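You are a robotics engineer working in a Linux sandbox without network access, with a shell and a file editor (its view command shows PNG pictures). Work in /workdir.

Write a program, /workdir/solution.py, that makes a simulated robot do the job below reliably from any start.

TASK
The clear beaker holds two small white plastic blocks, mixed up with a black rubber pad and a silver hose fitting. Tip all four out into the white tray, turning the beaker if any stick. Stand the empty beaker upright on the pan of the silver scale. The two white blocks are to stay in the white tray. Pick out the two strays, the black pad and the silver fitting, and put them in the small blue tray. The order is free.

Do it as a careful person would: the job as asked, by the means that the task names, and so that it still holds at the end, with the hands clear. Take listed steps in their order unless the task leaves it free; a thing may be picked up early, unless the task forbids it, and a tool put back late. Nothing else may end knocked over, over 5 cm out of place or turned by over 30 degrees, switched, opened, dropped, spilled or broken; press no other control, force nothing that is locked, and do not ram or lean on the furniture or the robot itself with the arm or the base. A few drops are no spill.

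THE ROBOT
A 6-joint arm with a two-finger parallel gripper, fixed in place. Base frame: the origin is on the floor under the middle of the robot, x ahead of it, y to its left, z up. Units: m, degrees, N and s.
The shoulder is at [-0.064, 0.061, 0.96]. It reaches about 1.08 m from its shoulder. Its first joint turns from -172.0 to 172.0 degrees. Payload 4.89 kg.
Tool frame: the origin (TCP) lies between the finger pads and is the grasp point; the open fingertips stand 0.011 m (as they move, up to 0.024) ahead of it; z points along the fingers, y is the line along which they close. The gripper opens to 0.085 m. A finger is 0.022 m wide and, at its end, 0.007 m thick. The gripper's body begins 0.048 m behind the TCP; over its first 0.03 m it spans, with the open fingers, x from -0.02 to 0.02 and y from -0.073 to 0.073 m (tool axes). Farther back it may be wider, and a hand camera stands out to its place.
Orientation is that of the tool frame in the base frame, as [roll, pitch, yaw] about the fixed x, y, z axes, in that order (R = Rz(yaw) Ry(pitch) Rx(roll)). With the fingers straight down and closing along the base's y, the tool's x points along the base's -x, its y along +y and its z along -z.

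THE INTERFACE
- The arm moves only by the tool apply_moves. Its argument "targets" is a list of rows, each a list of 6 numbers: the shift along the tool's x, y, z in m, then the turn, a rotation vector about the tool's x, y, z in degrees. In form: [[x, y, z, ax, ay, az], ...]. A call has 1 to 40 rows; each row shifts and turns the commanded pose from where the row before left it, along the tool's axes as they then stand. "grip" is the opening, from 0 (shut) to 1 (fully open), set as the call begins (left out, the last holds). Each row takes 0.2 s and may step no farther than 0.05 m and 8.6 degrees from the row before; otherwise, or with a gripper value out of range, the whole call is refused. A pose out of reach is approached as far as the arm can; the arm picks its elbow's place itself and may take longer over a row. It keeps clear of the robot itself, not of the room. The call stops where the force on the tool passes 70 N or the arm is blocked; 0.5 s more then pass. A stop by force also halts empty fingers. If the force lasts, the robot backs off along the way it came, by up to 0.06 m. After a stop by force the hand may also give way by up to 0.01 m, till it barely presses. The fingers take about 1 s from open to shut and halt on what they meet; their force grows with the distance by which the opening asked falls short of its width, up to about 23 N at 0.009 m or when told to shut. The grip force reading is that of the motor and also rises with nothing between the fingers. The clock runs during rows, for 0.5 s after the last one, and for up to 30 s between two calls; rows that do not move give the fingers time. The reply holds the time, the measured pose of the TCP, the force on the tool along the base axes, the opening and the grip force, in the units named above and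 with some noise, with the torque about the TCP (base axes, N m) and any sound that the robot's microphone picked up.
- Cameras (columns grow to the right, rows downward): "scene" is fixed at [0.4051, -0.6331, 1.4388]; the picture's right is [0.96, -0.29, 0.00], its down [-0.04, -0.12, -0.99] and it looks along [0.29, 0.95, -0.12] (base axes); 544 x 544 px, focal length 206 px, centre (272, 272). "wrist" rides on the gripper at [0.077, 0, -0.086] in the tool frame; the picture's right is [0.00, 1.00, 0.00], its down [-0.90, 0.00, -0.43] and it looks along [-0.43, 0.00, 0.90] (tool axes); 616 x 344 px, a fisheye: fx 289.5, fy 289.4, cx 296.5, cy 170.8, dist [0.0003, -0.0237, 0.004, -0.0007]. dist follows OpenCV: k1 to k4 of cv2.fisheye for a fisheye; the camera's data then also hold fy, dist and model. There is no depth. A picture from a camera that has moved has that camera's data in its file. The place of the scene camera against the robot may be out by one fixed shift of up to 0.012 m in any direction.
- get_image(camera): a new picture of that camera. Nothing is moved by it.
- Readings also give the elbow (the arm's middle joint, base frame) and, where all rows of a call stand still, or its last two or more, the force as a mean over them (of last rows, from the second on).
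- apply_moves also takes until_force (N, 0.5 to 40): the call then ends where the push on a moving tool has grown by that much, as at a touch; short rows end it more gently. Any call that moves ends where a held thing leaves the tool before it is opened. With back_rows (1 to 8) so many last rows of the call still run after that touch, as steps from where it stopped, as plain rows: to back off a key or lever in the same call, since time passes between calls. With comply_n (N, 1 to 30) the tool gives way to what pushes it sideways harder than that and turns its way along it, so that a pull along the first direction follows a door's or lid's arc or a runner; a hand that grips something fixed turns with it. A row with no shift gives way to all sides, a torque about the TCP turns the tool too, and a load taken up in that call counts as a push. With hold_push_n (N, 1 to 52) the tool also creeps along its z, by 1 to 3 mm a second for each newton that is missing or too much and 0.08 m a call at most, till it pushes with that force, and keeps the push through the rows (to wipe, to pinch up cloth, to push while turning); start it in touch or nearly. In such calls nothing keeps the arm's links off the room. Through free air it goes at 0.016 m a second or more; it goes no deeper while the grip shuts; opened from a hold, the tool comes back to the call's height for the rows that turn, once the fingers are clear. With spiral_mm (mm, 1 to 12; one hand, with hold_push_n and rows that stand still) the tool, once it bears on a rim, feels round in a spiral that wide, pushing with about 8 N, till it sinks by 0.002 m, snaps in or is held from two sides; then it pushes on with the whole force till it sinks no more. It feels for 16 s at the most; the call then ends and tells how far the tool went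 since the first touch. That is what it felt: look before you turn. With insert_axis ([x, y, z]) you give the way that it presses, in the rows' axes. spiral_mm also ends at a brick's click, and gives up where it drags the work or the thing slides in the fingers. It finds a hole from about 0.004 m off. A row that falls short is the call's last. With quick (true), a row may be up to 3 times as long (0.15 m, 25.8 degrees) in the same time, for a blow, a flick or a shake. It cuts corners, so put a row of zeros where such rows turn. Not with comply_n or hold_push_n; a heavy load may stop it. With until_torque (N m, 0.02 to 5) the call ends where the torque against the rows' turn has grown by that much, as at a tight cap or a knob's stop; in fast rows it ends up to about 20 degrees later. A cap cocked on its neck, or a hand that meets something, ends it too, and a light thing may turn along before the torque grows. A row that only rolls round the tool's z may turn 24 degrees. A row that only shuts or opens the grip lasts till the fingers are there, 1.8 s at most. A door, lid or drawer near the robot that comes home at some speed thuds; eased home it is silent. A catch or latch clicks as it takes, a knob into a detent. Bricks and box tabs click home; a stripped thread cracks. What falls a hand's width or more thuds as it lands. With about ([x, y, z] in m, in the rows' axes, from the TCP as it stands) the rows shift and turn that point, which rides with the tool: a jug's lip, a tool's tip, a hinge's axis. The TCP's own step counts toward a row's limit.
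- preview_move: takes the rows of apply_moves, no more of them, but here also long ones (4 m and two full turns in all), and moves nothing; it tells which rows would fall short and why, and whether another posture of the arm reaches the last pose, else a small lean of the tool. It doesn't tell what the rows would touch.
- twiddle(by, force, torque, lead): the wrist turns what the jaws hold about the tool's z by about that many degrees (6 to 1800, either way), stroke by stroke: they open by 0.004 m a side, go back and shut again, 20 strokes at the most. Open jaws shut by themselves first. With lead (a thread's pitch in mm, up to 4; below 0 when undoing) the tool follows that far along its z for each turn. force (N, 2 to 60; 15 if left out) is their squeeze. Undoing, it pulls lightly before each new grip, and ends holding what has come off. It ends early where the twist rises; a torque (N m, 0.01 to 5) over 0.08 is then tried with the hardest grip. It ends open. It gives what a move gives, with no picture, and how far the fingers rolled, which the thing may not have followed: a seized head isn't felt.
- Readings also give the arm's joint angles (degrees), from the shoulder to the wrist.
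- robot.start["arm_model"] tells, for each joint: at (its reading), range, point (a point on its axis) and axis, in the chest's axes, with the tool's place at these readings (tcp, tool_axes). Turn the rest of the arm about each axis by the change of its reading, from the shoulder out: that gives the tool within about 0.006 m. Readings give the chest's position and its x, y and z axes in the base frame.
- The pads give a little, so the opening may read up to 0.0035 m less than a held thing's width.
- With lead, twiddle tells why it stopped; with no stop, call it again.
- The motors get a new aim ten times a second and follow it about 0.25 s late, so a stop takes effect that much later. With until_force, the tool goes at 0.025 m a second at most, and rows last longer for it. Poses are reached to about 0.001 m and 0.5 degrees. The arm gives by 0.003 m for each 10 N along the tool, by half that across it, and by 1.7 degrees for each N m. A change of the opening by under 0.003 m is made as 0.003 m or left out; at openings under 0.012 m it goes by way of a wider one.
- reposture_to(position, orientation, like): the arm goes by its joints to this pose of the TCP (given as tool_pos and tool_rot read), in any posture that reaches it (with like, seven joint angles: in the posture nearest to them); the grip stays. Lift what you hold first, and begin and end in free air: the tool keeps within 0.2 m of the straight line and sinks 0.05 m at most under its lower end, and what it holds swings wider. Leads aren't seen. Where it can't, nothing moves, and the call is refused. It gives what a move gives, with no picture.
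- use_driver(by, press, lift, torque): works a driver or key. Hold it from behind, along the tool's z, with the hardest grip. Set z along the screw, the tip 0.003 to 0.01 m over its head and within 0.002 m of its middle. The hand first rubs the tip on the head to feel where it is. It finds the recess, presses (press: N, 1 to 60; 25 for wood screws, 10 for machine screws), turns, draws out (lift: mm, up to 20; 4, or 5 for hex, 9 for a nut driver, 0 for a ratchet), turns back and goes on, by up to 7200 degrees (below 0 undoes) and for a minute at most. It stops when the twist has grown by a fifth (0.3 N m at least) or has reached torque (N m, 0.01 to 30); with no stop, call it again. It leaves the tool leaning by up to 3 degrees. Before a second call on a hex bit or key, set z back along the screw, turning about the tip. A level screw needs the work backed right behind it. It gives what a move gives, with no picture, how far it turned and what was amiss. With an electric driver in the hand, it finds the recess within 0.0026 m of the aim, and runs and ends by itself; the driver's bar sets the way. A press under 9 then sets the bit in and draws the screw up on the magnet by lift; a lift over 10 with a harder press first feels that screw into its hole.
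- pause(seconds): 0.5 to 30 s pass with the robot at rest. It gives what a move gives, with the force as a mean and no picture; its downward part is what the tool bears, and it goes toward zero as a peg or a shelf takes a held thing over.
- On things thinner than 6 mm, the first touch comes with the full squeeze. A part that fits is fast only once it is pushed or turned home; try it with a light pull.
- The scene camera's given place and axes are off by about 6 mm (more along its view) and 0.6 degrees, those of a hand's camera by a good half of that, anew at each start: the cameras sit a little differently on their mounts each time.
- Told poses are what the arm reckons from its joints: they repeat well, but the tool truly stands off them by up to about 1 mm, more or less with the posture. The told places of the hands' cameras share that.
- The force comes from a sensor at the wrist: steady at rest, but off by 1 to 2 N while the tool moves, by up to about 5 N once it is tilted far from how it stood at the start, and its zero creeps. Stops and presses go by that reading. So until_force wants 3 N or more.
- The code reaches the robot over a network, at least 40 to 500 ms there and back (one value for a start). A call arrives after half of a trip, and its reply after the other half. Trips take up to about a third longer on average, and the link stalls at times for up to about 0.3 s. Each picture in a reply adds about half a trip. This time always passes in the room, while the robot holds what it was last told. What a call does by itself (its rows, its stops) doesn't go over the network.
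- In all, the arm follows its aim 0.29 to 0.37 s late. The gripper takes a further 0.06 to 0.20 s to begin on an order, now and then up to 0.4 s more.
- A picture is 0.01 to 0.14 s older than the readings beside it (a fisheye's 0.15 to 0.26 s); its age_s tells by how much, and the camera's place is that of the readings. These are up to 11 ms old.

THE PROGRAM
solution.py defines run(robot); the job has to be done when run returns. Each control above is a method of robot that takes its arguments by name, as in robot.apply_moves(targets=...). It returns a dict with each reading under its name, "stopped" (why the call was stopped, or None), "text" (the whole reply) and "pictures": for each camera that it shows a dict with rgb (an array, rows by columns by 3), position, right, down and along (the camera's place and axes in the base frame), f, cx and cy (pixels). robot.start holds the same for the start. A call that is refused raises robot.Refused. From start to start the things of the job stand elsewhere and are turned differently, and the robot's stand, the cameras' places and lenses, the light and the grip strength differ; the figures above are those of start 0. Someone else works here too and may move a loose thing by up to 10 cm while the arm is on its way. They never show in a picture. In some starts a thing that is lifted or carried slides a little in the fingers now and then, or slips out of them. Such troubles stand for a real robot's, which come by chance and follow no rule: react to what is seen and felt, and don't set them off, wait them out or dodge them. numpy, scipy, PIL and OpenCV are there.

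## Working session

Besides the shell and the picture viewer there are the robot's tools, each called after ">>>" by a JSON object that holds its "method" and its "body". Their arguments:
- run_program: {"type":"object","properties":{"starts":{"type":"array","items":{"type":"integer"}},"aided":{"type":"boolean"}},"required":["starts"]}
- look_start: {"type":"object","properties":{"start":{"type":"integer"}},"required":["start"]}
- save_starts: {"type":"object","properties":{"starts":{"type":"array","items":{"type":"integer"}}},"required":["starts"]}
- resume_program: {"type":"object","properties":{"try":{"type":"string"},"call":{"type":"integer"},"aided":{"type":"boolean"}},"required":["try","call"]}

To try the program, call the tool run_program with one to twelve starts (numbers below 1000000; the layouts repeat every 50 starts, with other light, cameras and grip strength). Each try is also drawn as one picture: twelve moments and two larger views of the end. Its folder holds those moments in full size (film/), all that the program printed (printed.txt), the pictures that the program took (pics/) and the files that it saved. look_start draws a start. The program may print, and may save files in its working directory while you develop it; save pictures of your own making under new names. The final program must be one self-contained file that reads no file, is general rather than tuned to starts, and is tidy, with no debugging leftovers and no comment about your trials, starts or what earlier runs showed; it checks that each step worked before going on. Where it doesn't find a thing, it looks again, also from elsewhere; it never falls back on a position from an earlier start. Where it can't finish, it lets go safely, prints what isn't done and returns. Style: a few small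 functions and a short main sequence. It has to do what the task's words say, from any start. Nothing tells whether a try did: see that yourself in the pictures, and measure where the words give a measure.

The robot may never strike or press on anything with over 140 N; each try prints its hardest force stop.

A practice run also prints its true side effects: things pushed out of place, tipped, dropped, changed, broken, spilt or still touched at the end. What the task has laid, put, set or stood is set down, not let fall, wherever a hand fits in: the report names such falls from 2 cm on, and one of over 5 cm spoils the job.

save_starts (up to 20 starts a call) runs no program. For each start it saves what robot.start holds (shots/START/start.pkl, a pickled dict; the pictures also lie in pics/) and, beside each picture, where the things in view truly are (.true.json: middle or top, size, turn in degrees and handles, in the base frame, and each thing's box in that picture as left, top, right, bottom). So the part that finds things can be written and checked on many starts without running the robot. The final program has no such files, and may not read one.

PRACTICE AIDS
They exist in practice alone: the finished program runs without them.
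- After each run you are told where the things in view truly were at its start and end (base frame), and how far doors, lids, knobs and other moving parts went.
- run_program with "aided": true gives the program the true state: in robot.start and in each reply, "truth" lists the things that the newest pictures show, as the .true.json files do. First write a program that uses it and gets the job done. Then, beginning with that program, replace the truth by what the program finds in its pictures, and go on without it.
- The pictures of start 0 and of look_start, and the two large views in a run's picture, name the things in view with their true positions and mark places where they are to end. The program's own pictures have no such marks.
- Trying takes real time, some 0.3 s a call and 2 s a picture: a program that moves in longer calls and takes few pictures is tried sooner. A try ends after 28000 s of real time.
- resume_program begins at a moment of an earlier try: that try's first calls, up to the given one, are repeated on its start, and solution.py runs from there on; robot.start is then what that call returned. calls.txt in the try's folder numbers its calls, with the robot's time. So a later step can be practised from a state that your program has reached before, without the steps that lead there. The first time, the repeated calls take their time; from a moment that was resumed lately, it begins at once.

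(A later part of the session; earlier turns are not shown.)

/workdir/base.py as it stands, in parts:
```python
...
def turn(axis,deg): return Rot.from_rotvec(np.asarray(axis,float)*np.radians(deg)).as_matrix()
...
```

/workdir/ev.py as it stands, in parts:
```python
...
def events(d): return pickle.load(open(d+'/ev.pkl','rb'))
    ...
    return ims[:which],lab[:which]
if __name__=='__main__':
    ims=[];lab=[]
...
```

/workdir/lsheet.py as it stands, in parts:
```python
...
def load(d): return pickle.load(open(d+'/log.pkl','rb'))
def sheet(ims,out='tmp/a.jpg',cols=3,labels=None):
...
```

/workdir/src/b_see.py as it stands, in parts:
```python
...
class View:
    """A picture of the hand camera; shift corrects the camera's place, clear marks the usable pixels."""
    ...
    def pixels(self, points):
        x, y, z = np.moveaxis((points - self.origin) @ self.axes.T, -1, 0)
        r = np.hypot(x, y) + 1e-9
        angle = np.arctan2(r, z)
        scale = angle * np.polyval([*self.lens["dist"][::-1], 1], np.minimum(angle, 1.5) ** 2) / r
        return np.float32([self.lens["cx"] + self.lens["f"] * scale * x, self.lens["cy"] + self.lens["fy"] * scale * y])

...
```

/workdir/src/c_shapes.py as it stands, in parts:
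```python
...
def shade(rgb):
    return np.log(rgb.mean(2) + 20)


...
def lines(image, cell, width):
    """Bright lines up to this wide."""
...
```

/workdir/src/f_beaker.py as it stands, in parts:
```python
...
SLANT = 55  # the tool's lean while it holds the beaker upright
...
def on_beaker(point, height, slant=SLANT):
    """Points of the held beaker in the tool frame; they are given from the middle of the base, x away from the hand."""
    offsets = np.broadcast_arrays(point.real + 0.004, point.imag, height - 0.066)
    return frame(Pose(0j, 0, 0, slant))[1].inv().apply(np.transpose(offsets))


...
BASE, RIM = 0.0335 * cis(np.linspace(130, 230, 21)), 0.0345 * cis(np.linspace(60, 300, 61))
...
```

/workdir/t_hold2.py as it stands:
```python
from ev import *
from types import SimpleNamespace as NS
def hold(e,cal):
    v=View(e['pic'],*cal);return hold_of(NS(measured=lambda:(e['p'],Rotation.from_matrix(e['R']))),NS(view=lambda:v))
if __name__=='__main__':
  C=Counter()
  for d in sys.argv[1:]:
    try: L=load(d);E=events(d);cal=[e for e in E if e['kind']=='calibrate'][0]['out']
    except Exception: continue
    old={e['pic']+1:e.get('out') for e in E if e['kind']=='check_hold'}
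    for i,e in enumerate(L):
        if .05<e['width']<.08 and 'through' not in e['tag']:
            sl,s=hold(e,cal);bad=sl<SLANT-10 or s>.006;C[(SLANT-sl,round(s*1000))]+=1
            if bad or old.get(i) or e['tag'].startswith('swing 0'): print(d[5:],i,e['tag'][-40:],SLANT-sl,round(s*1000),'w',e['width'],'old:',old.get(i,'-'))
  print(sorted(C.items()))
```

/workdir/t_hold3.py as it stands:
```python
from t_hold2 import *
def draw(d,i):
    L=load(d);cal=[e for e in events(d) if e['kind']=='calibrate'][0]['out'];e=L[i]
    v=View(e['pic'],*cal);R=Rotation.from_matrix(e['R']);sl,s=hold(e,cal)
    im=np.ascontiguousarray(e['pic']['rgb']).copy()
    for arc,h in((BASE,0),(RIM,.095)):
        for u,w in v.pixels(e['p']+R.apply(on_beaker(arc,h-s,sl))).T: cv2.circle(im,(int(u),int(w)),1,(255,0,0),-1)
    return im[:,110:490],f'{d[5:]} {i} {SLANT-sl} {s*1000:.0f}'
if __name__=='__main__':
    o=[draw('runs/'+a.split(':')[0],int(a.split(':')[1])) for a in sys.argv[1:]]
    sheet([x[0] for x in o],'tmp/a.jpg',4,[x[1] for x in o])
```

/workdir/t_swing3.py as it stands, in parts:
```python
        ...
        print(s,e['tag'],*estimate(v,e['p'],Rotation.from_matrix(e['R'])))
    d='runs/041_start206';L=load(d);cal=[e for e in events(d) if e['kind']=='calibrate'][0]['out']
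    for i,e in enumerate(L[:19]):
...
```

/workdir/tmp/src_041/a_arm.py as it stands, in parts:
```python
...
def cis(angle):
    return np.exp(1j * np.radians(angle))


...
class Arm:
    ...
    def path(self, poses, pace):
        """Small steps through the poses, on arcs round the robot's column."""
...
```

>>> {"method": "run_program", "body": {"starts": [331,206,12,5,313,218], "aided": true}}

```text
start 331: the program ran to its end; ended at 363 s after 145 calls; force stops 0; side effects: beaker tipped; picture: runs/043_start331/film.png
truly, at the start (base frame, m): lab beaker middle [0.639, 0.18, 0.847], turned -72.0 degrees; weighing tray middle [0.675, -0.011, 0.817], turned -132.0 degrees; bench scale pan top [0.569, 0.531, 0.818], turned -45.0 degrees; weighing tray top [0.675, -0.011, 0.804], turned -132.0 degrees; spacer tray middle [0.881, -0.191, 0.807], turned 53.0 degrees; bench scale tare button middle [0.535, 0.419, 0.819], slid to -0.0 (shut 0.0, open 0.002); printer switch middle [0.743, 0.34, 0.895], turned to 60.0 degrees (shut 0.0, open 60.0); print button middle [0.779, 0.293, 0.89], slid to -0.0 (shut 0.0, open 0.004)
truly, at the end (base frame, m): lab beaker middle [0.574, 0.575, 0.851], turned -55.0 degrees; weighing tray middle [0.676, -0.011, 0.817], turned -131.0 degrees; bench scale pan top [0.569, 0.531, 0.818], turned -45.0 degrees; weighing tray top [0.676, -0.011, 0.804], turned -131.0 degrees; spacer tray middle [0.881, -0.191, 0.807], turned 53.0 degrees; bench scale middle [0.556, 0.518, 0.809], turned -45.0 degrees; bench scale tare button middle [0.535, 0.419, 0.819], slid to -0.0 (shut 0.0, open 0.002); alcohol dispenser dish middle [0.721, 0.693, 0.882], slid to -0.0 (shut 0.0, open 0.012); alcohol dispenser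 middle [0.721, 0.693, 0.84], turned 135.0 degrees; antistatic brush middle [0.776, 0.61, 0.817], turned -145.0 degrees; printer switch middle [0.743, 0.34, 0.895], turned to 60.0 degrees (shut 0.0, open 60.0)
truly, parts that move: bench scale tare button slides from 0 (shut) to 2 (open) mm: -0 at the start, -0 to -0 on the way, -0 at the end; printer switch turns from 0 (shut) to 60 (open) degrees: 60 at the start, 60 to 60 on the way, 60 at the end; print button slides from 0 (shut) to 4 (open) mm: -0 at the start, -0 to -0 on the way, -0 at the end; emergency stop button slides from 0 (shut) to 8 (open) mm: 0 at the start, 0 to 0 on the way, 0 at the end; tester power switch turns from 0 (shut) to 60 (open) degrees: 60 at the start, 60 to 60 on the way, 60 at the end; start button slides from 0 (shut) to 4 (open) mm: -0 at the start, -0 to -0 on the way, -0 at the end; reset button slides from 0 (shut) to 4 (open) mm: -0 at the start, -0 to -0 on the way, -0 at the end; mode dial turns from 0 (shut) to 120 (open) degrees: 0 at the start, 0 to 0 on the way, 0 at the end
(0, 0.02) -> 5 22; (0, 0.031) -> 0 29; (0, 0.031) -> 0 28; (30, 0.027) -> 30 27; (55, 0.027) -> 0 39; trouble: the beaker is not where it was
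Traceback (most recent call last):
  File "solution.py", line 1059, in run
    try: _run(_Robot(robot))
         ~~~~^^^^^^^^^^^^^^^
  File "solution.py", line 1079, in _exp
    b=eye.locate(BEAKER,OVER_BEAKER);hold=raised(beaker_at(arm,b.spot,b.ground,SLANT-swing),slide)
  File "solution.py", line 615, in locate
    raise Trouble(f"the {shape.name} is not where it was")
<run_path>.Trouble: the beaker is not where it was

start 206: the program ran to its end; ended at 397 s after 178 calls; force stops 0; side effects: none; picture: runs/043_start206/film.png
truly, at the start (base frame, m): lab beaker middle [0.436, 0.311, 0.847], turned 44.0 degrees; weighing tray middle [0.561, 0.15, 0.817], turned 157.0 degrees; bench scale pan top [0.525, 0.568, 0.818], turned -45.0 degrees; weighing tray top [0.561, 0.15, 0.804], turned 157.0 degrees; spacer tray middle [0.768, -0.078, 0.807], turned -76.0 degrees; parts bin middle [-0.092, 0.785, 1.093], turned 135.0 degrees
truly, at the end (base frame, m): lab beaker middle [0.42, 0.31, 0.847], turned 48.0 degrees; weighing tray middle [0.562, 0.15, 0.817], turned 157.0 degrees; bench scale pan top [0.525, 0.568, 0.818], turned -45.0 degrees; guide block middle [0.595, 0.088, 0.809], turned -18.0 degrees; weighing tray top [0.562, 0.15, 0.804], turned 157.0 degrees; guide block middle [0.53, 0.119, 0.809], turned 0.0 degrees; spare clamp pad middle [0.537, 0.169, 0.809], turned -133.0 degrees; spacer tray middle [0.768, -0.078, 0.807], turned -76.0 degrees; hose fitting middle [0.621, 0.168, 0.811], turned 110.0 degrees; bench scale tare button middle [0.491, 0.455, 0.819], slid to -0.0 (shut 0.0, open 0.002); printer switch middle [0.708, 0.446, 0.895], turned to 60.0 degrees (shut 0.0, open 60.0); print button middle [0.743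, 0.4, 0.89], slid to -0.0 (shut 0.0, open 0.004); bench scale middle [0.513, 0.555, 0.809], turned -45.0 degrees; tester power switch middle [0.8, 0.303, 0.864], turned to 60.0 degrees (shut 0.0, open 60.0); mode dial middle [0.849, 0.255, 0.864], turned to 0.0 degrees (shut 0.0, open 120.0)
truly, parts that move: bench scale tare button slides from 0 (shut) to 2 (open) mm: -0 at the start, -0 to -0 on the way, -0 at the end; emergency stop button slides from 0 (shut) to 8 (open) mm: 0 at the start, 0 to 0 on the way, 0 at the end; tester power switch turns from 0 (shut) to 60 (open) degrees: 60 at the start, 60 to 60 on the way, 60 at the end; start button slides from 0 (shut) to 4 (open) mm: -0 at the start, -0 to -0 on the way, -0 at the end; reset button slides from 0 (shut) to 4 (open) mm: -0 at the start, -0 to -0 on the way, -0 at the end; mode dial turns from 0 (shut) to 120 (open) degrees: 0 at the start, 0 to 0 on the way, 0 at the end; alcohol dispenser dish slides from 0 (shut) to 12 (open) mm: -0 at the start, -0 to -0 on the way, -0 at the end; printer switch turns from 0 (shut) to 60 (open) degrees: 60 at the start, 60 to 60 on the way, 60 at the end
(0, 0.02) -> 0 20; (0, 0.031) -> 0 39; (0, 0.031) -> 0 39; (30, 0.027) -> 25 36; (55, 0.027) -> 55 31; (55, 0.027) -> 50 32; (45, 0.01) -> 45 20; (70, 0.02) -> 80 10;

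start 12: the program ran to its end; ended at 231 s after 92 calls; force stops 0; side effects: beaker tipped; beaker is still touched; picture: runs/043_start12/film.png
truly, at the start (base frame, m): lab beaker middle [0.539, 0.308, 0.847], turned -23.0 degrees; weighing tray middle [0.709, 0.041, 0.817], turned -63.0 degrees; bench scale pan top [0.508, 0.592, 0.818], turned -45.0 degrees; weighing tray top [0.709, 0.041, 0.804], turned -63.0 degrees; spacer tray middle [0.945, -0.156, 0.807], turned 155.0 degrees; bench scale tare button middle [0.474, 0.479, 0.819], slid to -0.0 (shut 0.0, open 0.002)
truly, at the end (base frame, m): lab beaker middle [0.49, 0.293, 0.836], turned -74.0 degrees; weighing tray middle [0.709, 0.041, 0.817], turned -63.0 degrees; bench scale pan top [0.508, 0.592, 0.818], turned -45.0 degrees; weighing tray top [0.709, 0.041, 0.804], turned -63.0 degrees; guide block middle [0.7, 0.018, 0.809], turned -118.0 degrees; spare clamp pad middle [0.704, 0.041, 0.819], turned -3.0 degrees; spacer tray middle [0.945, -0.156, 0.807], turned 155.0 degrees; printer switch middle [0.672, 0.411, 0.895], turned to 60.0 degrees (shut 0.0, open 60.0); bench scale tare button middle [0.474, 0.479, 0.819], slid to -0.0 (shut 0.0, open 0.002); print button middle [0.708, 0.364, 0.89], slid to -0.0 (shut 0.0, open 0.004); label roll middle [0.754, 0.45, 0.833], turned 135.0 degrees; bench scale middle [0.496, 0.579, 0.809], turned -45.0 degrees; mode dial middle [0.813, 0.219, 0.864], turned to 0.0 degrees (shut 0.0, open 120.0); start button middle [0.89, 0.107, 0.86], slid to -0.0 (shut 0.0, open 0.004); antistatic brush middle [0.715, 0.671, 0.817], turned -145.0 degrees; emergency stop button middle [0.93, 0.159, 0.878], slid to 0.0 (shut 0.0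, open 0.008)
truly, parts that move: bench scale tare button slides from 0 (shut) to 2 (open) mm: -0 at the start, -0 to -0 on the way, -0 at the end; printer switch turns from 0 (shut) to 60 (open) degrees: 60 at the start, 60 to 60 on the way, 60 at the end; print button slides from 0 (shut) to 4 (open) mm: -0 at the start, -0 to -0 on the way, -0 at the end; start button slides from 0 (shut) to 4 (open) mm: -0 at the start, -0 to -0 on the way, -0 at the end; emergency stop button slides from 0 (shut) to 8 (open) mm: 0 at the start, 0 to 0 on the way, 0 at the end; mode dial turns from 0 (shut) to 120 (open) degrees: 0 at the start, 0 to 0 on the way, 0 at the end; reset button slides from 0 (shut) to 4 (open) mm: -0 at the start, -0 to -0 on the way, -0 at the end; alcohol dispenser dish slides from 0 (shut) to 12 (open) mm: -0 at the start, -0 to -0 on the way, -0 at the end
(0, 0.02) -> 0 18; trouble: the beaker did not touch down
Traceback (most recent call last):
  File "solution.py", line 1059, in run
    try: _run(_Robot(robot))
         ~~~~^^^^^^^^^^^^^^^
  File "solution.py", line 1086, in _exp
    if k%2: stand_beaker(arm,eye,home,BENCH)
            ~~~~~~~~~~~~^^^^^^^^^^^^^^^^^^^^
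  File "solution.py", line 1039, in _g
    try: e['out']=out=f(*a,**k)
                      ~^^^^^^^^
  File "solution.py", line 756, in stand_beaker
    raise Trouble("the beaker did not touch down")
<run_path>.Trouble: the beaker did not touch down

start 5: the program ran to its end; ended at 398 s after 178 calls; force stops 0; side effects: none; picture: runs/043_start5/film.png
truly, at the start (base frame, m): lab beaker middle [0.542, 0.176, 0.847], turned 141.0 degrees; weighing tray middle [0.634, 0.008, 0.817], turned 127.0 degrees; bench scale pan top [0.521, 0.493, 0.818], turned -45.0 degrees; guide block middle [0.554, 0.173, 0.809], turned 141.0 degrees; weighing tray top [0.634, 0.008, 0.804], turned 127.0 degrees; guide block middle [0.533, 0.161, 0.809], turned 141.0 degrees; spacer tray middle [0.964, -0.18, 0.807], turned 83.0 degrees; hose fitting middle [0.536, 0.191, 0.815], turned 141.0 degrees; printer switch middle [0.708, 0.375, 0.895], turned to 60.0 degrees (shut 0.0, open 60.0); tester power switch middle [0.8, 0.232, 0.864], turned to 60.0 degrees (shut 0.0, open 60.0); bench scale tare button middle [0.486, 0.38, 0.819], slid to -0.0 (shut 0.0, open 0.002); mode dial middle [0.849, 0.184, 0.864], turned to 0.0 degrees (shut 0.0, open 120.0)
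truly, at the end (base frame, m): lab beaker middle [0.517, 0.18, 0.847], turned 140.0 degrees; weighing tray middle [0.634, 0.008, 0.817], turned 127.0 degrees; bench scale pan top [0.521, 0.493, 0.818], turned -45.0 degrees; guide block middle [0.63, -0.052, 0.809], turned 89.0 degrees; weighing tray top [0.634, 0.008, 0.804], turned 127.0 degrees; guide block middle [0.634, 0.029, 0.809], turned 10.0 degrees; spare clamp pad middle [0.6, -0.009, 0.809], turned 160.0 degrees; spacer tray middle [0.964, -0.18, 0.807], turned 83.0 degrees; hose fitting middle [0.594, 0.051, 0.815], turned 164.0 degrees; print button middle [0.743, 0.329, 0.89], slid to -0.0 (shut 0.0, open 0.004); printer switch middle [0.708, 0.375, 0.895], turned to 60.0 degrees (shut 0.0, open 60.0); tester power switch middle [0.8, 0.232, 0.864], turned to 60.0 degrees (shut 0.0, open 60.0); bench scale tare button middle [0.486, 0.38, 0.819], slid to -0.0 (shut 0.0, open 0.002); mode dial middle [0.849, 0.184, 0.864], turned to 0.0 degrees (shut 0.0, open 120.0); reset button middle [0.884, 0.113, 0.86], slid to -0.0 (shut 0.0, open 0.004); bench scale middle [0.508, 0.48, 0.809], turned -45.0 degrees
truly, parts that move: printer switch turns from 0 (shut) to 60 (open) degrees: 60 at the start, 60 to 60 on the way, 60 at the end; tester power switch turns from 0 (shut) to 60 (open) degrees: 60 at the start, 60 to 60 on the way, 60 at the end; bench scale tare button slides from 0 (shut) to 2 (open) mm: -0 at the start, -0 to -0 on the way, -0 at the end; mode dial turns from 0 (shut) to 120 (open) degrees: 0 at the start, 0 to 0 on the way, 0 at the end; print button slides from 0 (shut) to 4 (open) mm: -0 at the start, -0 to -0 on the way, -0 at the end; emergency stop button slides from 0 (shut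) to 8 (open) mm: 0 at the start, 0 to 0 on the way, 0 at the end; start button slides from 0 (shut) to 4 (open) mm: -0 at the start, -0 to -0 on the way, -0 at the end; reset button slides from 0 (shut) to 4 (open) mm: -0 at the start, -0 to -0 on the way, -0 at the end
(0, 0.02) -> 0 19; (0, 0.031) -> 0 39; (0, 0.031) -> 0 39; (30, 0.027) -> 30 28; (55, 0.027) -> 55 30; (55, 0.027) -> 55 29; (45, 0.01) -> 45 12; (70, 0.02) -> 80 26;

start 313: the program ran to its end; ended at 458 s after 192 calls; force stops 0; side effects: none; picture: runs/043_start313/film.png
truly, at the start (base frame, m): lab beaker middle [0.749, 0.028, 0.847], turned -120.0 degrees; weighing tray middle [0.822, 0.143, 0.817], turned -39.0 degrees; bench scale pan top [0.655, 0.586, 0.818], turned -45.0 degrees; weighing tray top [0.822, 0.143, 0.804], turned -39.0 degrees; spacer tray middle [1.061, -0.229, 0.807], turned -114.0 degrees
truly, at the end (base frame, m): lab beaker middle [0.654, 0.587, 0.865], turned -81.0 degrees; weighing tray middle [0.822, 0.143, 0.817], turned -38.0 degrees; bench scale pan top [0.655, 0.586, 0.818], turned -45.0 degrees; guide block middle [0.796, 0.15, 0.809], turned 110.0 degrees; weighing tray top [0.822, 0.143, 0.804], turned -38.0 degrees; guide block middle [0.857, 0.103, 0.813], turned -97.0 degrees; spare clamp pad middle [0.833, 0.178, 0.809], turned 166.0 degrees; spacer tray middle [1.061, -0.229, 0.807], turned -114.0 degrees; hose fitting middle [0.815, 0.114, 0.815], turned 118.0 degrees; bench scale middle [0.643, 0.573, 0.809], turned -45.0 degrees; printer switch middle [0.743, 0.482, 0.895], turned to 60.0 degrees (shut 0.0, open 60.0); bench scale tare button middle [0.621, 0.474, 0.819], slid to -0.0 (shut 0.0, open 0.002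); print button middle [0.779, 0.435, 0.89], slid to -0.0 (shut 0.0, open 0.004); label roll middle [0.825, 0.521, 0.833], turned 135.0 degrees; antistatic brush middle [0.862, 0.666, 0.817], turned -144.0 degrees; alcohol dispenser dish middle [0.721, 0.834, 0.882], slid to -0.0 (shut 0.0, open 0.012)
truly, parts that move: start button slides from 0 (shut) to 4 (open) mm: -0 at the start, -0 to -0 on the way, -0 at the end; printer switch turns from 0 (shut) to 60 (open) degrees: 60 at the start, 60 to 60 on the way, 60 at the end; bench scale tare button slides from 0 (shut) to 2 (open) mm: -0 at the start, -0 to -0 on the way, -0 at the end; print button slides from 0 (shut) to 4 (open) mm: -0 at the start, -0 to -0 on the way, -0 at the end; alcohol dispenser dish slides from 0 (shut) to 12 (open) mm: -0 at the start, -0 to -0 on the way, -0 at the end; tester power switch turns from 0 (shut) to 60 (open) degrees: 60 at the start, 60 to 60 on the way, 60 at the end; mode dial turns from 0 (shut) to 120 (open) degrees: 0 at the start, 0 to 0 on the way, 0 at the end; reset button slides from 0 (shut) to 4 (open) mm: -0 at the start, -0 to -0 on the way, -0 at the end
(0, 0.02) -> 0 19; (0, 0.031) -> 0 29; (0, 0.031) -> 0 30; (30, 0.027) -> 30 28; (55, 0.027) -> 55 31; (55, 0.027) -> 55 32; (45, 0.01) -> 45 13; trouble: the arm fell short
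Traceback (most recent call last):
  File "solution.py", line 1059, in run
    try: _run(_Robot(robot))
         ~~~~^^^^^^^^^^^^^^^
  File "solution.py", line 1081, in _exp
    arm.go(Pose(b.spot-.05*cis(hold.heading),b.ground+.16,hold.heading,min(30,hold.lean)),before);arm.feel(hold,pace=.12);arm.grip(0)
    ~~~~~~^^^^^^^^^^^^^^^^^^^^^^^^^^^^^^^^^^^^^^^^^^^^^^^^^^^^^^^^^^^^^^^^^^^^^^^^^^^^^^^^^^^^^^^
  File "solution.py", line 124, in go
    raise Trouble(self.reading["stopped"] or "the arm fell short")
<run_path>.Trouble: the arm fell short

start 218: the program ran to its end; ended at 395 s after 178 calls; force stops 0; side effects: none; picture: runs/043_start218/film.png
truly, at the start (base frame, m): lab beaker middle [0.554, 0.17, 0.847], turned 62.0 degrees; weighing tray middle [0.735, -0.028, 0.817], turned 24.0 degrees; bench scale pan top [0.594, 0.577, 0.818], turned -45.0 degrees; weighing tray top [0.735, -0.028, 0.804], turned 24.0 degrees; spacer tray middle [0.894, 0.054, 0.807], turned 54.0 degrees; hose fitting middle [0.568, 0.179, 0.815], turned 62.0 degrees
truly, at the end (base frame, m): lab beaker middle [0.553, 0.169, 0.847], turned 49.0 degrees; weighing tray middle [0.735, -0.028, 0.817], turned 24.0 degrees; bench scale pan top [0.594, 0.577, 0.818], turned -45.0 degrees; guide block middle [0.715, -0.046, 0.809], turned -1.0 degrees; weighing tray top [0.735, -0.028, 0.804], turned 24.0 degrees; guide block middle [0.789, -0.025, 0.809], turned 65.0 degrees; spare clamp pad middle [0.719, -0.005, 0.809], turned -77.0 degrees; spacer tray middle [0.894, 0.054, 0.807], turned 54.0 degrees; hose fitting middle [0.757, -0.062, 0.815], turned -155.0 degrees; tester power switch middle [0.8, 0.303, 0.864], turned to 60.0 degrees (shut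 0.0, open 60.0); print button middle [0.743, 0.4, 0.89], slid to -0.0 (shut 0.0, open 0.004); mode dial middle [0.849, 0.255, 0.864], turned to 0.0 degrees (shut 0.0, open 120.0); printer switch middle [0.708, 0.446, 0.895], turned to 60.0 degrees (shut 0.0, open 60.0); reset button middle [0.884, 0.184, 0.86], slid to -0.0 (shut 0.0, open 0.004); bench scale tare button middle [0.559, 0.465, 0.819], slid to -0.0 (shut 0.0, open 0.002); start button middle [0.925, 0.143, 0.86], slid to -0.0 (shut 0.0, open 0.004)
truly, parts that move: emergency stop button slides from 0 (shut) to 8 (open) mm: 0 at the start, 0 to 0 on the way, 0 at the end; mode dial turns from 0 (shut) to 120 (open) degrees: 0 at the start, 0 to 0 on the way, 0 at the end; tester power switch turns from 0 (shut) to 60 (open) degrees: 60 at the start, 60 to 60 on the way, 60 at the end; printer switch turns from 0 (shut) to 60 (open) degrees: 60 at the start, 60 to 60 on the way, 60 at the end; start button slides from 0 (shut) to 4 (open) mm: -0 at the start, -0 to -0 on the way, -0 at the end; reset button slides from 0 (shut) to 4 (open) mm: -0 at the start, -0 to -0 on the way, -0 at the end; print button slides from 0 (shut) to 4 (open) mm: -0 at the start, -0 to -0 on the way, -0 at the end; alcohol dispenser dish slides from 0 (shut) to 12 (open) mm: -0 at the start, -0 to -0 on the way, -0 at the end
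(0, 0.02) -> 0 21; (0, 0.031) -> 0 39; (0, 0.031) -> 0 39; (30, 0.027) -> 25 26; (55, 0.027) -> 55 29; (55, 0.027) -> 55 30; (45, 0.01) -> 45 13; (70, 0.02) -> 70 23;
```

```bash
cd /workdir; python - <<'E'
from t_hold3 import *
o=[]
for s in (331,12,206):
    d=f'runs/043_start{s}';L=load(d);print(s,[e for e in events(d) if e['kind']=='calibrate'][0]['out'][0]*1000,[(i,e['tag'],e['width']) for i,e in enumerate(L) if e['tag'].startswith('hold')])
    idx=[i for i,e in enumerate(L) if e['tag'].startswith('hold')]
    if s==12: idx=[len(L)-1]
    if s==206: idx=idx[3:5]
    o+=[draw(d,i) for i in idx]
sheet([x[0] for x in o],'tmp/a.jpg',4,[x[1] for x in o])
for m in events('runs/043_start12')[-14:]:
    if m['kind']=='move': print(m['n'],m['at'][-40:],m['t'],m['tool_pos'],m['width'],m['ft_force'],m['text'][-120:] if m['text'] else '')
E
```

```text
331 [ 2.8  2.5 -6.1] [(18, 'hold 0 20', 0.0711), (20, 'hold 0 31', 0.072), (22, 'hold 0 31', 0.072), (24, 'hold 30 27', 0.0717), (26, 'hold 55 27', 0.0717)]
12 [1.7 0.9 0.3] [(18, 'hold 0 20', 0.0691)]
206 [2.5 1.2 3.9] [(18, 'hold 0 20', 0.0685), (20, 'hold 0 31', 0.0685), (22, 'hold 0 31', 0.0685), (24, 'hold 30 27', 0.0685), (26, 'hold 55 27', 0.0685), (28, 'hold 55 27', 0.0685), (30, 'hold 45 10', 0.068), (32, 'hold 70 20', 0.068)]
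79 locate/look/travel/go/follow 202.8 [0.5203, 0.6094, 0.985] 0.0853 [-0.5, 0.5, 0.0] 
80 locate/look/view/picture 203.8 [0.5204, 0.6095, 0.9852] 0.0853 [-0.6, 0.6, -0.2] 
82 go/follow 207.1 [0.4697, 0.5621, 0.9441] 0.0853 [-5.0, 0.8, 4.0] 
83 feel/follow 210.3 [0.5029, 0.588, 0.9149] 0.0853 [-5.7, 0.5, 4.4] 
84 grip 212.3 [0.5029, 0.5879, 0.915] 0.0691 [-5.7, 0.4, 4.4] 
85 go/follow 214.3 [0.5016, 0.5872, 1.0002] 0.0691 [-5.0, 0.1, 2.6] 
86 stand_beaker/travel/go/follow 217.7 [0.5375, 0.3057, 0.9258] 0.0691 [-5.0, 0.3, 1.7] 
87 stand_beaker/hold_of/view/picture 218.7 [0.5375, 0.3056, 0.9262] 0.0691 [-5.1, 0.3, 2.1] 
89 stand_beaker/go/follow 224.6 [0.5382, 0.3058, 0.9259] 0.0691 [0.0, -0.3, -0.3] 
90 stand_beaker/feel/follow 231.2 [0.5369, 0.3047, 0.8404] 0.0689 [1.6, 0.2, 1.7] 
```

View /workdir/tmp/a.jpg

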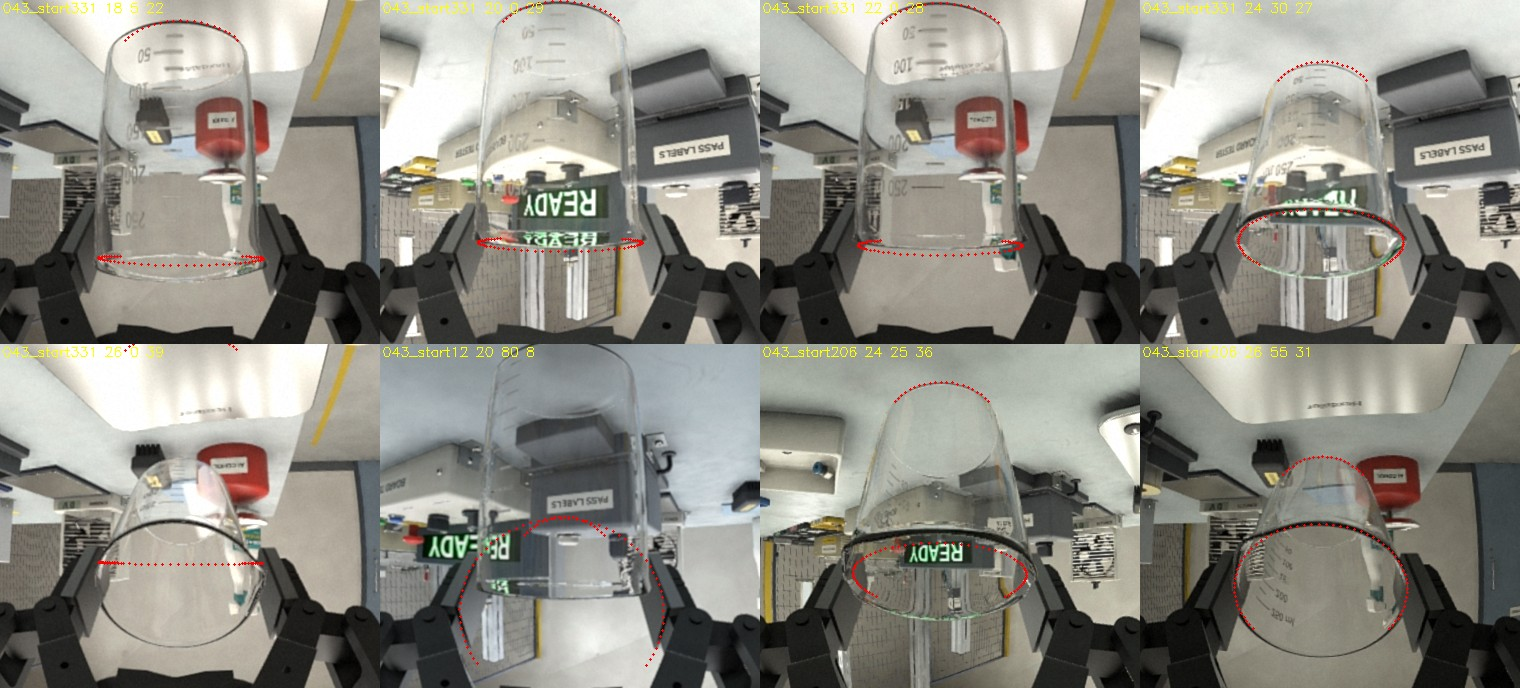

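```bash
cd /workdir; cat > t_hold5.py <<'E'
from ev import *
import os
def data():
    if os.path.exists('tmp/holds.pkl'): return pickle.load(open('tmp/holds.pkl','rb'))
    D=[]
    def add(d,L,cal,i,sw,sl): D.append((f'{d[5:]}:{i}',L[i],cal,sw,sl))
    for d in sorted(glob.glob('runs/04[23]_start*')):
        L=load(d);cal=[e for e in events(d) if e['kind']=='calibrate'][0]['out']
        for i,e in enumerate(L):
            t=e['tag'].split()
            if e['width']<.05: continue
            if t[0]=='swing' and t[-1]=='55': add(d,L,cal,i,int(t[1]),0)
            if t[0]=='hold': add(d,L,cal,i,int(t[1]),int(t[2]))
    for d,i,sw,sl in(('043_start12',20,0,31),('021_start12',12,0,36),('021_start12',14,0,0),('021_start12',16,0,0),('021_start12',18,0,0),('021_start5',12,0,38),('026_start51',12,0,33),('032_start152',12,25,31),('041_start206',16,62,30)):
        d='runs/'+d;add(d,load(d),[e for e in events(d) if e['kind']=='calibrate'][0]['out'],i,sw,sl)
    pickle.dump(D,open('tmp/holds.pkl','wb'));return D
SLA=np.arange(SLANT,-26,-5);SL=np.arange(-.004,.04,.001)
def tables(e,cal,width=7,sig=1.5,dxs=(0,),rim=cis(np.linspace(0,360,73)),mask=25):
    view=View(e['pic'],*cal);position,turn=e['p'],Rotation.from_matrix(e['R'])
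    dark=lines(-shade(view.rgb),1,width)
    if mask: dark=dark*ndimage.minimum_filter1d(cal[1],2*mask+1,axis=1)
    dark=ndimage.gaussian_filter(dark,sig)
    def sup(arc,h,a):
        P=np.array([on_beaker(arc+dx,h-s,a) for s in SL for dx in dxs]).reshape(-1,3)
        u,v=view.pixels(position+turn.apply(P)).reshape(2,len(SL),len(dxs),-1)
        al=np.gradient(u+1j*v,axis=-1)
        return -np.mean(ndimage.map_coordinates(dark,[v,u],order=1)*(abs(al)/al)**2,-1).real
    return np.array([[sup(BASE,0,a),sup(rim,.095,a)] for a in SLA]).transpose(1,0,2,3)
def report(wb=1,wr=1,prior=.002,verbose=False,**k):
    pos=[];neg=[];wrong=[]
    for name,e,cal,sw,sl in data():
        B,R=tables(e,cal,**k);T=(wb*B+wr*R).max(-1)+prior*(SLA[:,None]-SLANT);S=SLANT-SLA
        good=T[abs(S-sw)<=15].max();bad=T[abs(S-sw)>20].max()
        if sw>20: pos.append((round(good,2),name,sw,sl))
        if sw<=20: neg.append((round(bad,2),round(good,2),name,sw,sl))
        if bad>good-.05 and (sw>20): wrong.append((name,sw,sl,round(good,2),round(bad,2)))
    print(wb,wr,prior,k.keys() and {a:b for a,b in k.items() if a!='rim'});print('  weakest true',sorted(pos)[:4]);print('  strongest false (unopposed)',sorted((n for n in neg if n[0]>n[1]-.1),reverse=True)[:4]);print('  confusable',wrong)
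if __name__=='__main__':
    np.set_printoptions(legacy='1.25')
    exec(sys.argv[1])
E
python t_hold5.py 'data()'; python t_hold5.py 'report();report(dxs=(-.003,0,.003))' > tmp/o1.txt & python t_hold5.py 'report(width=9,sig=2);report(wr=2,width=9,sig=2,dxs=(-.003,0,.003))' > tmp/o2.txt; wait; cat tmp/o1.txt tmp/o2.txt
```

```text
1 1 0.002 dict_keys([])
  weakest true [(0.1, '042_start331:48', 55, 0), (0.11, '042_start122:48', 55, 0), (0.14, '041_start206:16', 62, 30), (0.14, '042_start206:47', 55, 0)]
  strongest false (unopposed) [(0.4, 0.48, '021_start12:14', 0, 0), (0.39, 0.41, '043_start12:20', 0, 31), (0.28, 0.24, '026_start51:12', 0, 33), (0.21, 0.13, '021_start12:12', 0, 36)]
  confusable [('042_start122:48', 55, 0, 0.11, 0.15), ('042_start331:48', 55, 0, 0.1, 0.1), ('043_start5:26', 55, 27, 0.14, 0.17), ('041_start206:16', 62, 30, 0.14, 0.15)]
1 1 0.002 {'dxs': (-0.003, 0, 0.003)}
  weakest true [(0.11, '042_start331:48', 55, 0), (0.14, '042_start122:48', 55, 0), (0.14, '042_start206:47', 55, 0), (0.16, '041_start206:16', 62, 30)]
  strongest false (unopposed) [(0.43, 0.51, '021_start12:14', 0, 0), (0.39, 0.41, '043_start12:20', 0, 31), (0.3, 0.25, '026_start51:12', 0, 33), (0.24, 0.13, '021_start12:12', 0, 36)]
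  confusable [('042_start122:48', 55, 0, 0.14, 0.15), ('042_start331:46', 55, 0, 0.32, 0.39), ('042_start331:48', 55, 0, 0.11, 0.1), ('043_start206:26', 55, 27, 0.23, 0.29), ('043_start313:30', 55, 27, 0.27, 0.22), ('043_start331:26', 55, 27, 0.21, 0.32), ('043_start5:26', 55, 27, 0.17, 0.28), ('043_start5:28', 55, 27, 0.23, 0.29), ('041_start206:16', 62, 30, 0.16, 0.17)]
1 1 0.002 {'width': 9, 'sig': 2}
  weakest true [(0.07, '042_start331:48', 55, 0), (0.09, '042_start122:48', 55, 0), (0.13, '042_start218:47', 55, 0), (0.14, '042_start206:47', 55, 0)]
  strongest false (unopposed) [(0.53, 0.37, '043_start12:20', 0, 31), (0.47, 0.54, '021_start12:14', 0, 0), (0.37, 0.16, '021_start12:12', 0, 36), (0.28, 0.24, '026_start51:12', 0, 33)]
  confusable [('042_start122:48', 55, 0, 0.09, 0.15), ('042_start218:47', 55, 0, 0.13, 0.12), ('042_start331:48', 55, 0, 0.07, 0.12), ('043_start206:26', 55, 27, 0.18, 0.16), ('043_start218:26', 55, 27, 0.18, 0.15), ('043_start5:26', 55, 27, 0.16, 0.26), ('043_start5:28', 55, 27, 0.15, 0.22)]
1 2 0.002 {'width': 9, 'sig': 2, 'dxs': (-0.003, 0, 0.003)}
  weakest true [(0.08, '042_start331:48', 55, 0), (0.1, '042_start122:48', 55, 0), (0.13, '042_start218:47', 55, 0), (0.15, '042_start206:47', 55, 0)]
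  strongest false (unopposed) [(0.53, 0.42, '043_start12:20', 0, 31), (0.49, 0.55, '021_start12:14', 0, 0), (0.37, 0.2, '021_start12:12', 0, 36), (0.29, 0.27, '026_start51:12', 0, 33)]
  confusable [('042_start122:48', 55, 0, 0.1, 0.18), ('042_start218:47', 55, 0, 0.13, 0.1), ('042_start331:46', 55, 0, 0.28, 0.33), ('042_start331:48', 55, 0, 0.08, 0.16), ('043_start206:26', 55, 27, 0.23, 0.31), ('043_start218:26', 55, 27, 0.18, 0.18), ('043_start218:28', 55, 27, 0.29, 0.25), ('043_start313:30', 55, 27, 0.19, 0.3), ('043_start331:26', 55, 27, 0.2, 0.36), ('043_start5:26', 55, 27, 0.16, 0.32), ('043_start5:28', 55, 27, 0.15, 0.34)]
```

```bash
cd /workdir; sed -i 's/mask=25):/mask=0,gain=1,span=None):\n    if span: rim=cis(np.linspace(180-span,180+span,41))/; s/dark=lines(-shade(view.rgb),1,width)/dark=lines(-shade(view.rgb)*gain,1,width)/; s/sup(rim,.095,a)/sup(.0345*rim,.095,a)/' t_hold5.py; grep -n "sup(" t_hold5.py
python t_hold5.py 'report(mask=25);report(gain=.2,span=120);report(gain=.2,span=70,dxs=(-.003,0,.003))' > tmp/o1.txt & python t_hold5.py 'report(gain=.2,mask=25);report(gain=.2,span=70);report(gain=.2,span=70,width=9,sig=2)' > tmp/o2.txt; wait; cat tmp/o1.txt tmp/o2.txt
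```

```text
24:    def sup(arc,h,a):
29:    return np.array([[sup(BASE,0,a),sup(.0345*rim,.095,a)] for a in SLA]).transpose(1,0,2,3)
1 1 0.002 {'mask': 25}
  weakest true [(0.2, '042_start122:48', 55, 0), (0.21, '042_start331:48', 55, 0), (0.3, '042_start331:46', 55, 0), (0.34, '042_start206:47', 55, 0)]
  strongest false (unopposed) [(0.37, 0.45, '043_start12:20', 0, 31), (0.27, 0.31, '026_start51:12', 0, 33), (0.25, 0.15, '021_start12:12', 0, 36), (0.02, 0.1, '021_start5:12', 0, 38)]
  confusable [('042_start122:48', 55, 0, 0.2, 0.24), ('042_start331:48', 55, 0, 0.21, 0.26)]
1 1 0.002 {'gain': 0.2, 'span': 120}
  weakest true [(0.23, '043_start206:24', 30, 27), (0.24, '043_start331:24', 30, 27), (0.25, '042_start331:46', 55, 0), (0.27, '043_start206:30', 45, 10)]
  strongest false (unopposed) [(0.33, 0.38, '021_start12:18', 0, 0), (0.32, 0.18, '043_start12:20', 0, 31), (0.21, 0.15, '026_start51:12', 0, 33), (0.2, 0.06, '021_start5:12', 0, 38)]
  confusable [('042_start206:40', 40, 0, 0.37, 0.43), ('042_start206:42', 40, 0, 0.34, 0.4), ('043_start206:26', 55, 27, 0.28, 0.34), ('043_start206:30', 45, 10, 0.27, 0.23), ('043_start5:26', 55, 27, 0.35, 0.35), ('043_start5:28', 55, 27, 0.39, 0.37)]
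1 1 0.002 {'gain': 0.2, 'span': 70, 'dxs': (-0.003, 0, 0.003)}
  weakest true [(0.45, '043_start206:26', 55, 27), (0.45, '043_start331:26', 55, 27), (0.46, '043_start218:32', 70, 20), (0.48, '042_start206:35', 28, 0)]
  strongest false (unopposed) [(0.48, 0.55, '042_start331:25', 0, 0), (0.36, 0.41, '021_start12:18', 0, 0), (0.26, 0.19, '026_start51:12', 0, 33), (0.2, 0.16, '021_start12:12', 0, 36)]
  confusable [('042_start206:47', 55, 0, 0.55, 0.57), ('042_start331:48', 55, 0, 0.53, 0.49), ('043_start206:26', 55, 27, 0.45, 0.51), ('043_start218:28', 55, 27, 0.5, 0.46), ('043_start331:26', 55, 27, 0.45, 0.7), ('043_start5:26', 55, 27, 0.55, 0.77), ('043_start5:28', 55, 27, 0.57, 0.84)]
1 1 0.002 {'gain': 0.2, 'mask': 25}
  weakest true [(0.09, '042_start331:48', 55, 0), (0.1, '042_start331:46', 55, 0), (0.11, '043_start206:24', 30, 27), (0.12, '042_start122:48', 55, 0)]
  strongest false (unopposed) [(0.27, 0.35, '021_start12:18', 0, 0), (0.25, 0.34, '021_start12:14', 0, 0), (0.21, 0.15, '026_start51:12', 0, 33), (0.15, 0.21, '043_start12:20', 0, 31)]
  confusable [('042_start122:46', 55, 0, 0.19, 0.19), ('042_start122:48', 55, 0, 0.12, 0.23), ('042_start206:40', 40, 0, 0.21, 0.34), ('042_start206:42', 40, 0, 0.21, 0.36), ('042_start206:45', 55, 0, 0.17, 0.2), ('042_start206:47', 55, 0, 0.13, 0.23), ('042_start218:40', 40, 0, 0.29, 0.31), ('042_start218:42', 40, 0, 0.21, 0.35), ('042_start218:45', 55, 0, 0.21, 0.24), ('042_start218:47', 55, 0, 0.15, 0.23), ('042_start331:41', 40, 0, 0.3, 0.29), ('042_start331:43', 40, 0, 0.23, 0.33), ('042_start331:46', 55, 0, 0.1, 0.22), ('042_start331:48', 55, 0, 0.09, 0.25), ('043_start206:30', 45, 10, 0.15, 0.13), ('043_start218:30', 45, 10, 0.24, 0.26), ('043_start313:34', 45, 10, 0.21, 0.22), ('043_start331:24', 30, 27, 0.13, 0.18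), ('043_start5:26', 55, 27, 0.28, 0.25), ('043_start5:30', 45, 10, 0.22, 0.26)]
1 1 0.002 {'gain': 0.2, 'span': 70}
  weakest true [(0.4, '043_start218:32', 70, 20), (0.41, '043_start206:28', 55, 27), (0.41, '043_start331:24', 30, 27), (0.43, '042_start331:46', 55, 0)]
  strongest false (unopposed) [(0.36, 0.41, '021_start12:18', 0, 0), (0.29, 0.23, '043_start12:20', 0, 31), (0.23, 0.18, '026_start51:12', 0, 33), (0.18, 0.25, '043_start218:20', 0, 31)]
  confusable [('042_start331:48', 55, 0, 0.46, 0.44), ('043_start206:30', 45, 10, 0.52, 0.48)]
1 1 0.002 {'gain': 0.2, 'span': 70, 'width': 9, 'sig': 2}
  weakest true [(0.37, '043_start206:28', 55, 27), (0.38, '042_start206:35', 28, 0), (0.38, '043_start331:24', 30, 27), (0.39, '043_start218:32', 70, 20)]
  strongest false (unopposed) [(0.5, 0.27, '043_start12:20', 0, 31), (0.39, 0.48, '042_start331:25', 0, 0), (0.34, 0.44, '021_start12:14', 0, 0), (0.33, 0.41, '021_start12:18', 0, 0)]
  confusable [('042_start206:45', 55, 0, 0.53, 0.51), ('042_start331:48', 55, 0, 0.46, 0.47), ('043_start206:26', 55, 27, 0.42, 0.44), ('043_start206:28', 55, 27, 0.37, 0.32)]
```

```bash
cd /workdir; cat > t_hold6.py <<'E'
from ev import *
import os
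def data():
    if os.path.exists('tmp/holds2.pkl'): return pickle.load(open('tmp/holds2.pkl','rb'))
    D=[]
    for d in sorted(glob.glob('runs/04[2-5]_start*')):
        L=load(d);cal=[e for e in events(d) if e['kind']=='calibrate'][0]['out']
        H=[i for i,e in enumerate(L) if e['tag'].startswith('hold')]
        for i,e in enumerate(L):
            t=e['tag'].split()
            if e['width']<.05: continue
            if t[0]=='swing' and t[-1]=='55': D.append((f'{d[5:]}:{i}',[e,L[i+1]],cal,int(t[1]),0))
            if t[0]=='hold' and '043' in d:
                j=[k for k in H if k>i and L[k]['tag']==e['tag']]
                if j: D.append((f'{d[5:]}:{i}',[e,L[j[0]]],cal,int(t[1]),int(t[2])))
    pickle.dump(D,open('tmp/holds2.pkl','wb'));return D
if __name__=='__main__':
    ims=[];lab=[]
    for name,es,cal,sw,sl in data():
        if '043' in name or sw==55 and ('331' in name):
            light=np.max([shade(View(e['pic'],*cal).rgb) for e in es],0)
            ims.append((np.exp(light)-20)[:,150:450]);lab.append(f'{name} {sw} {sl}')
    sheet(ims,'tmp/a.jpg',6,lab)
E
python t_hold6.py
```

```text
(no output)
```

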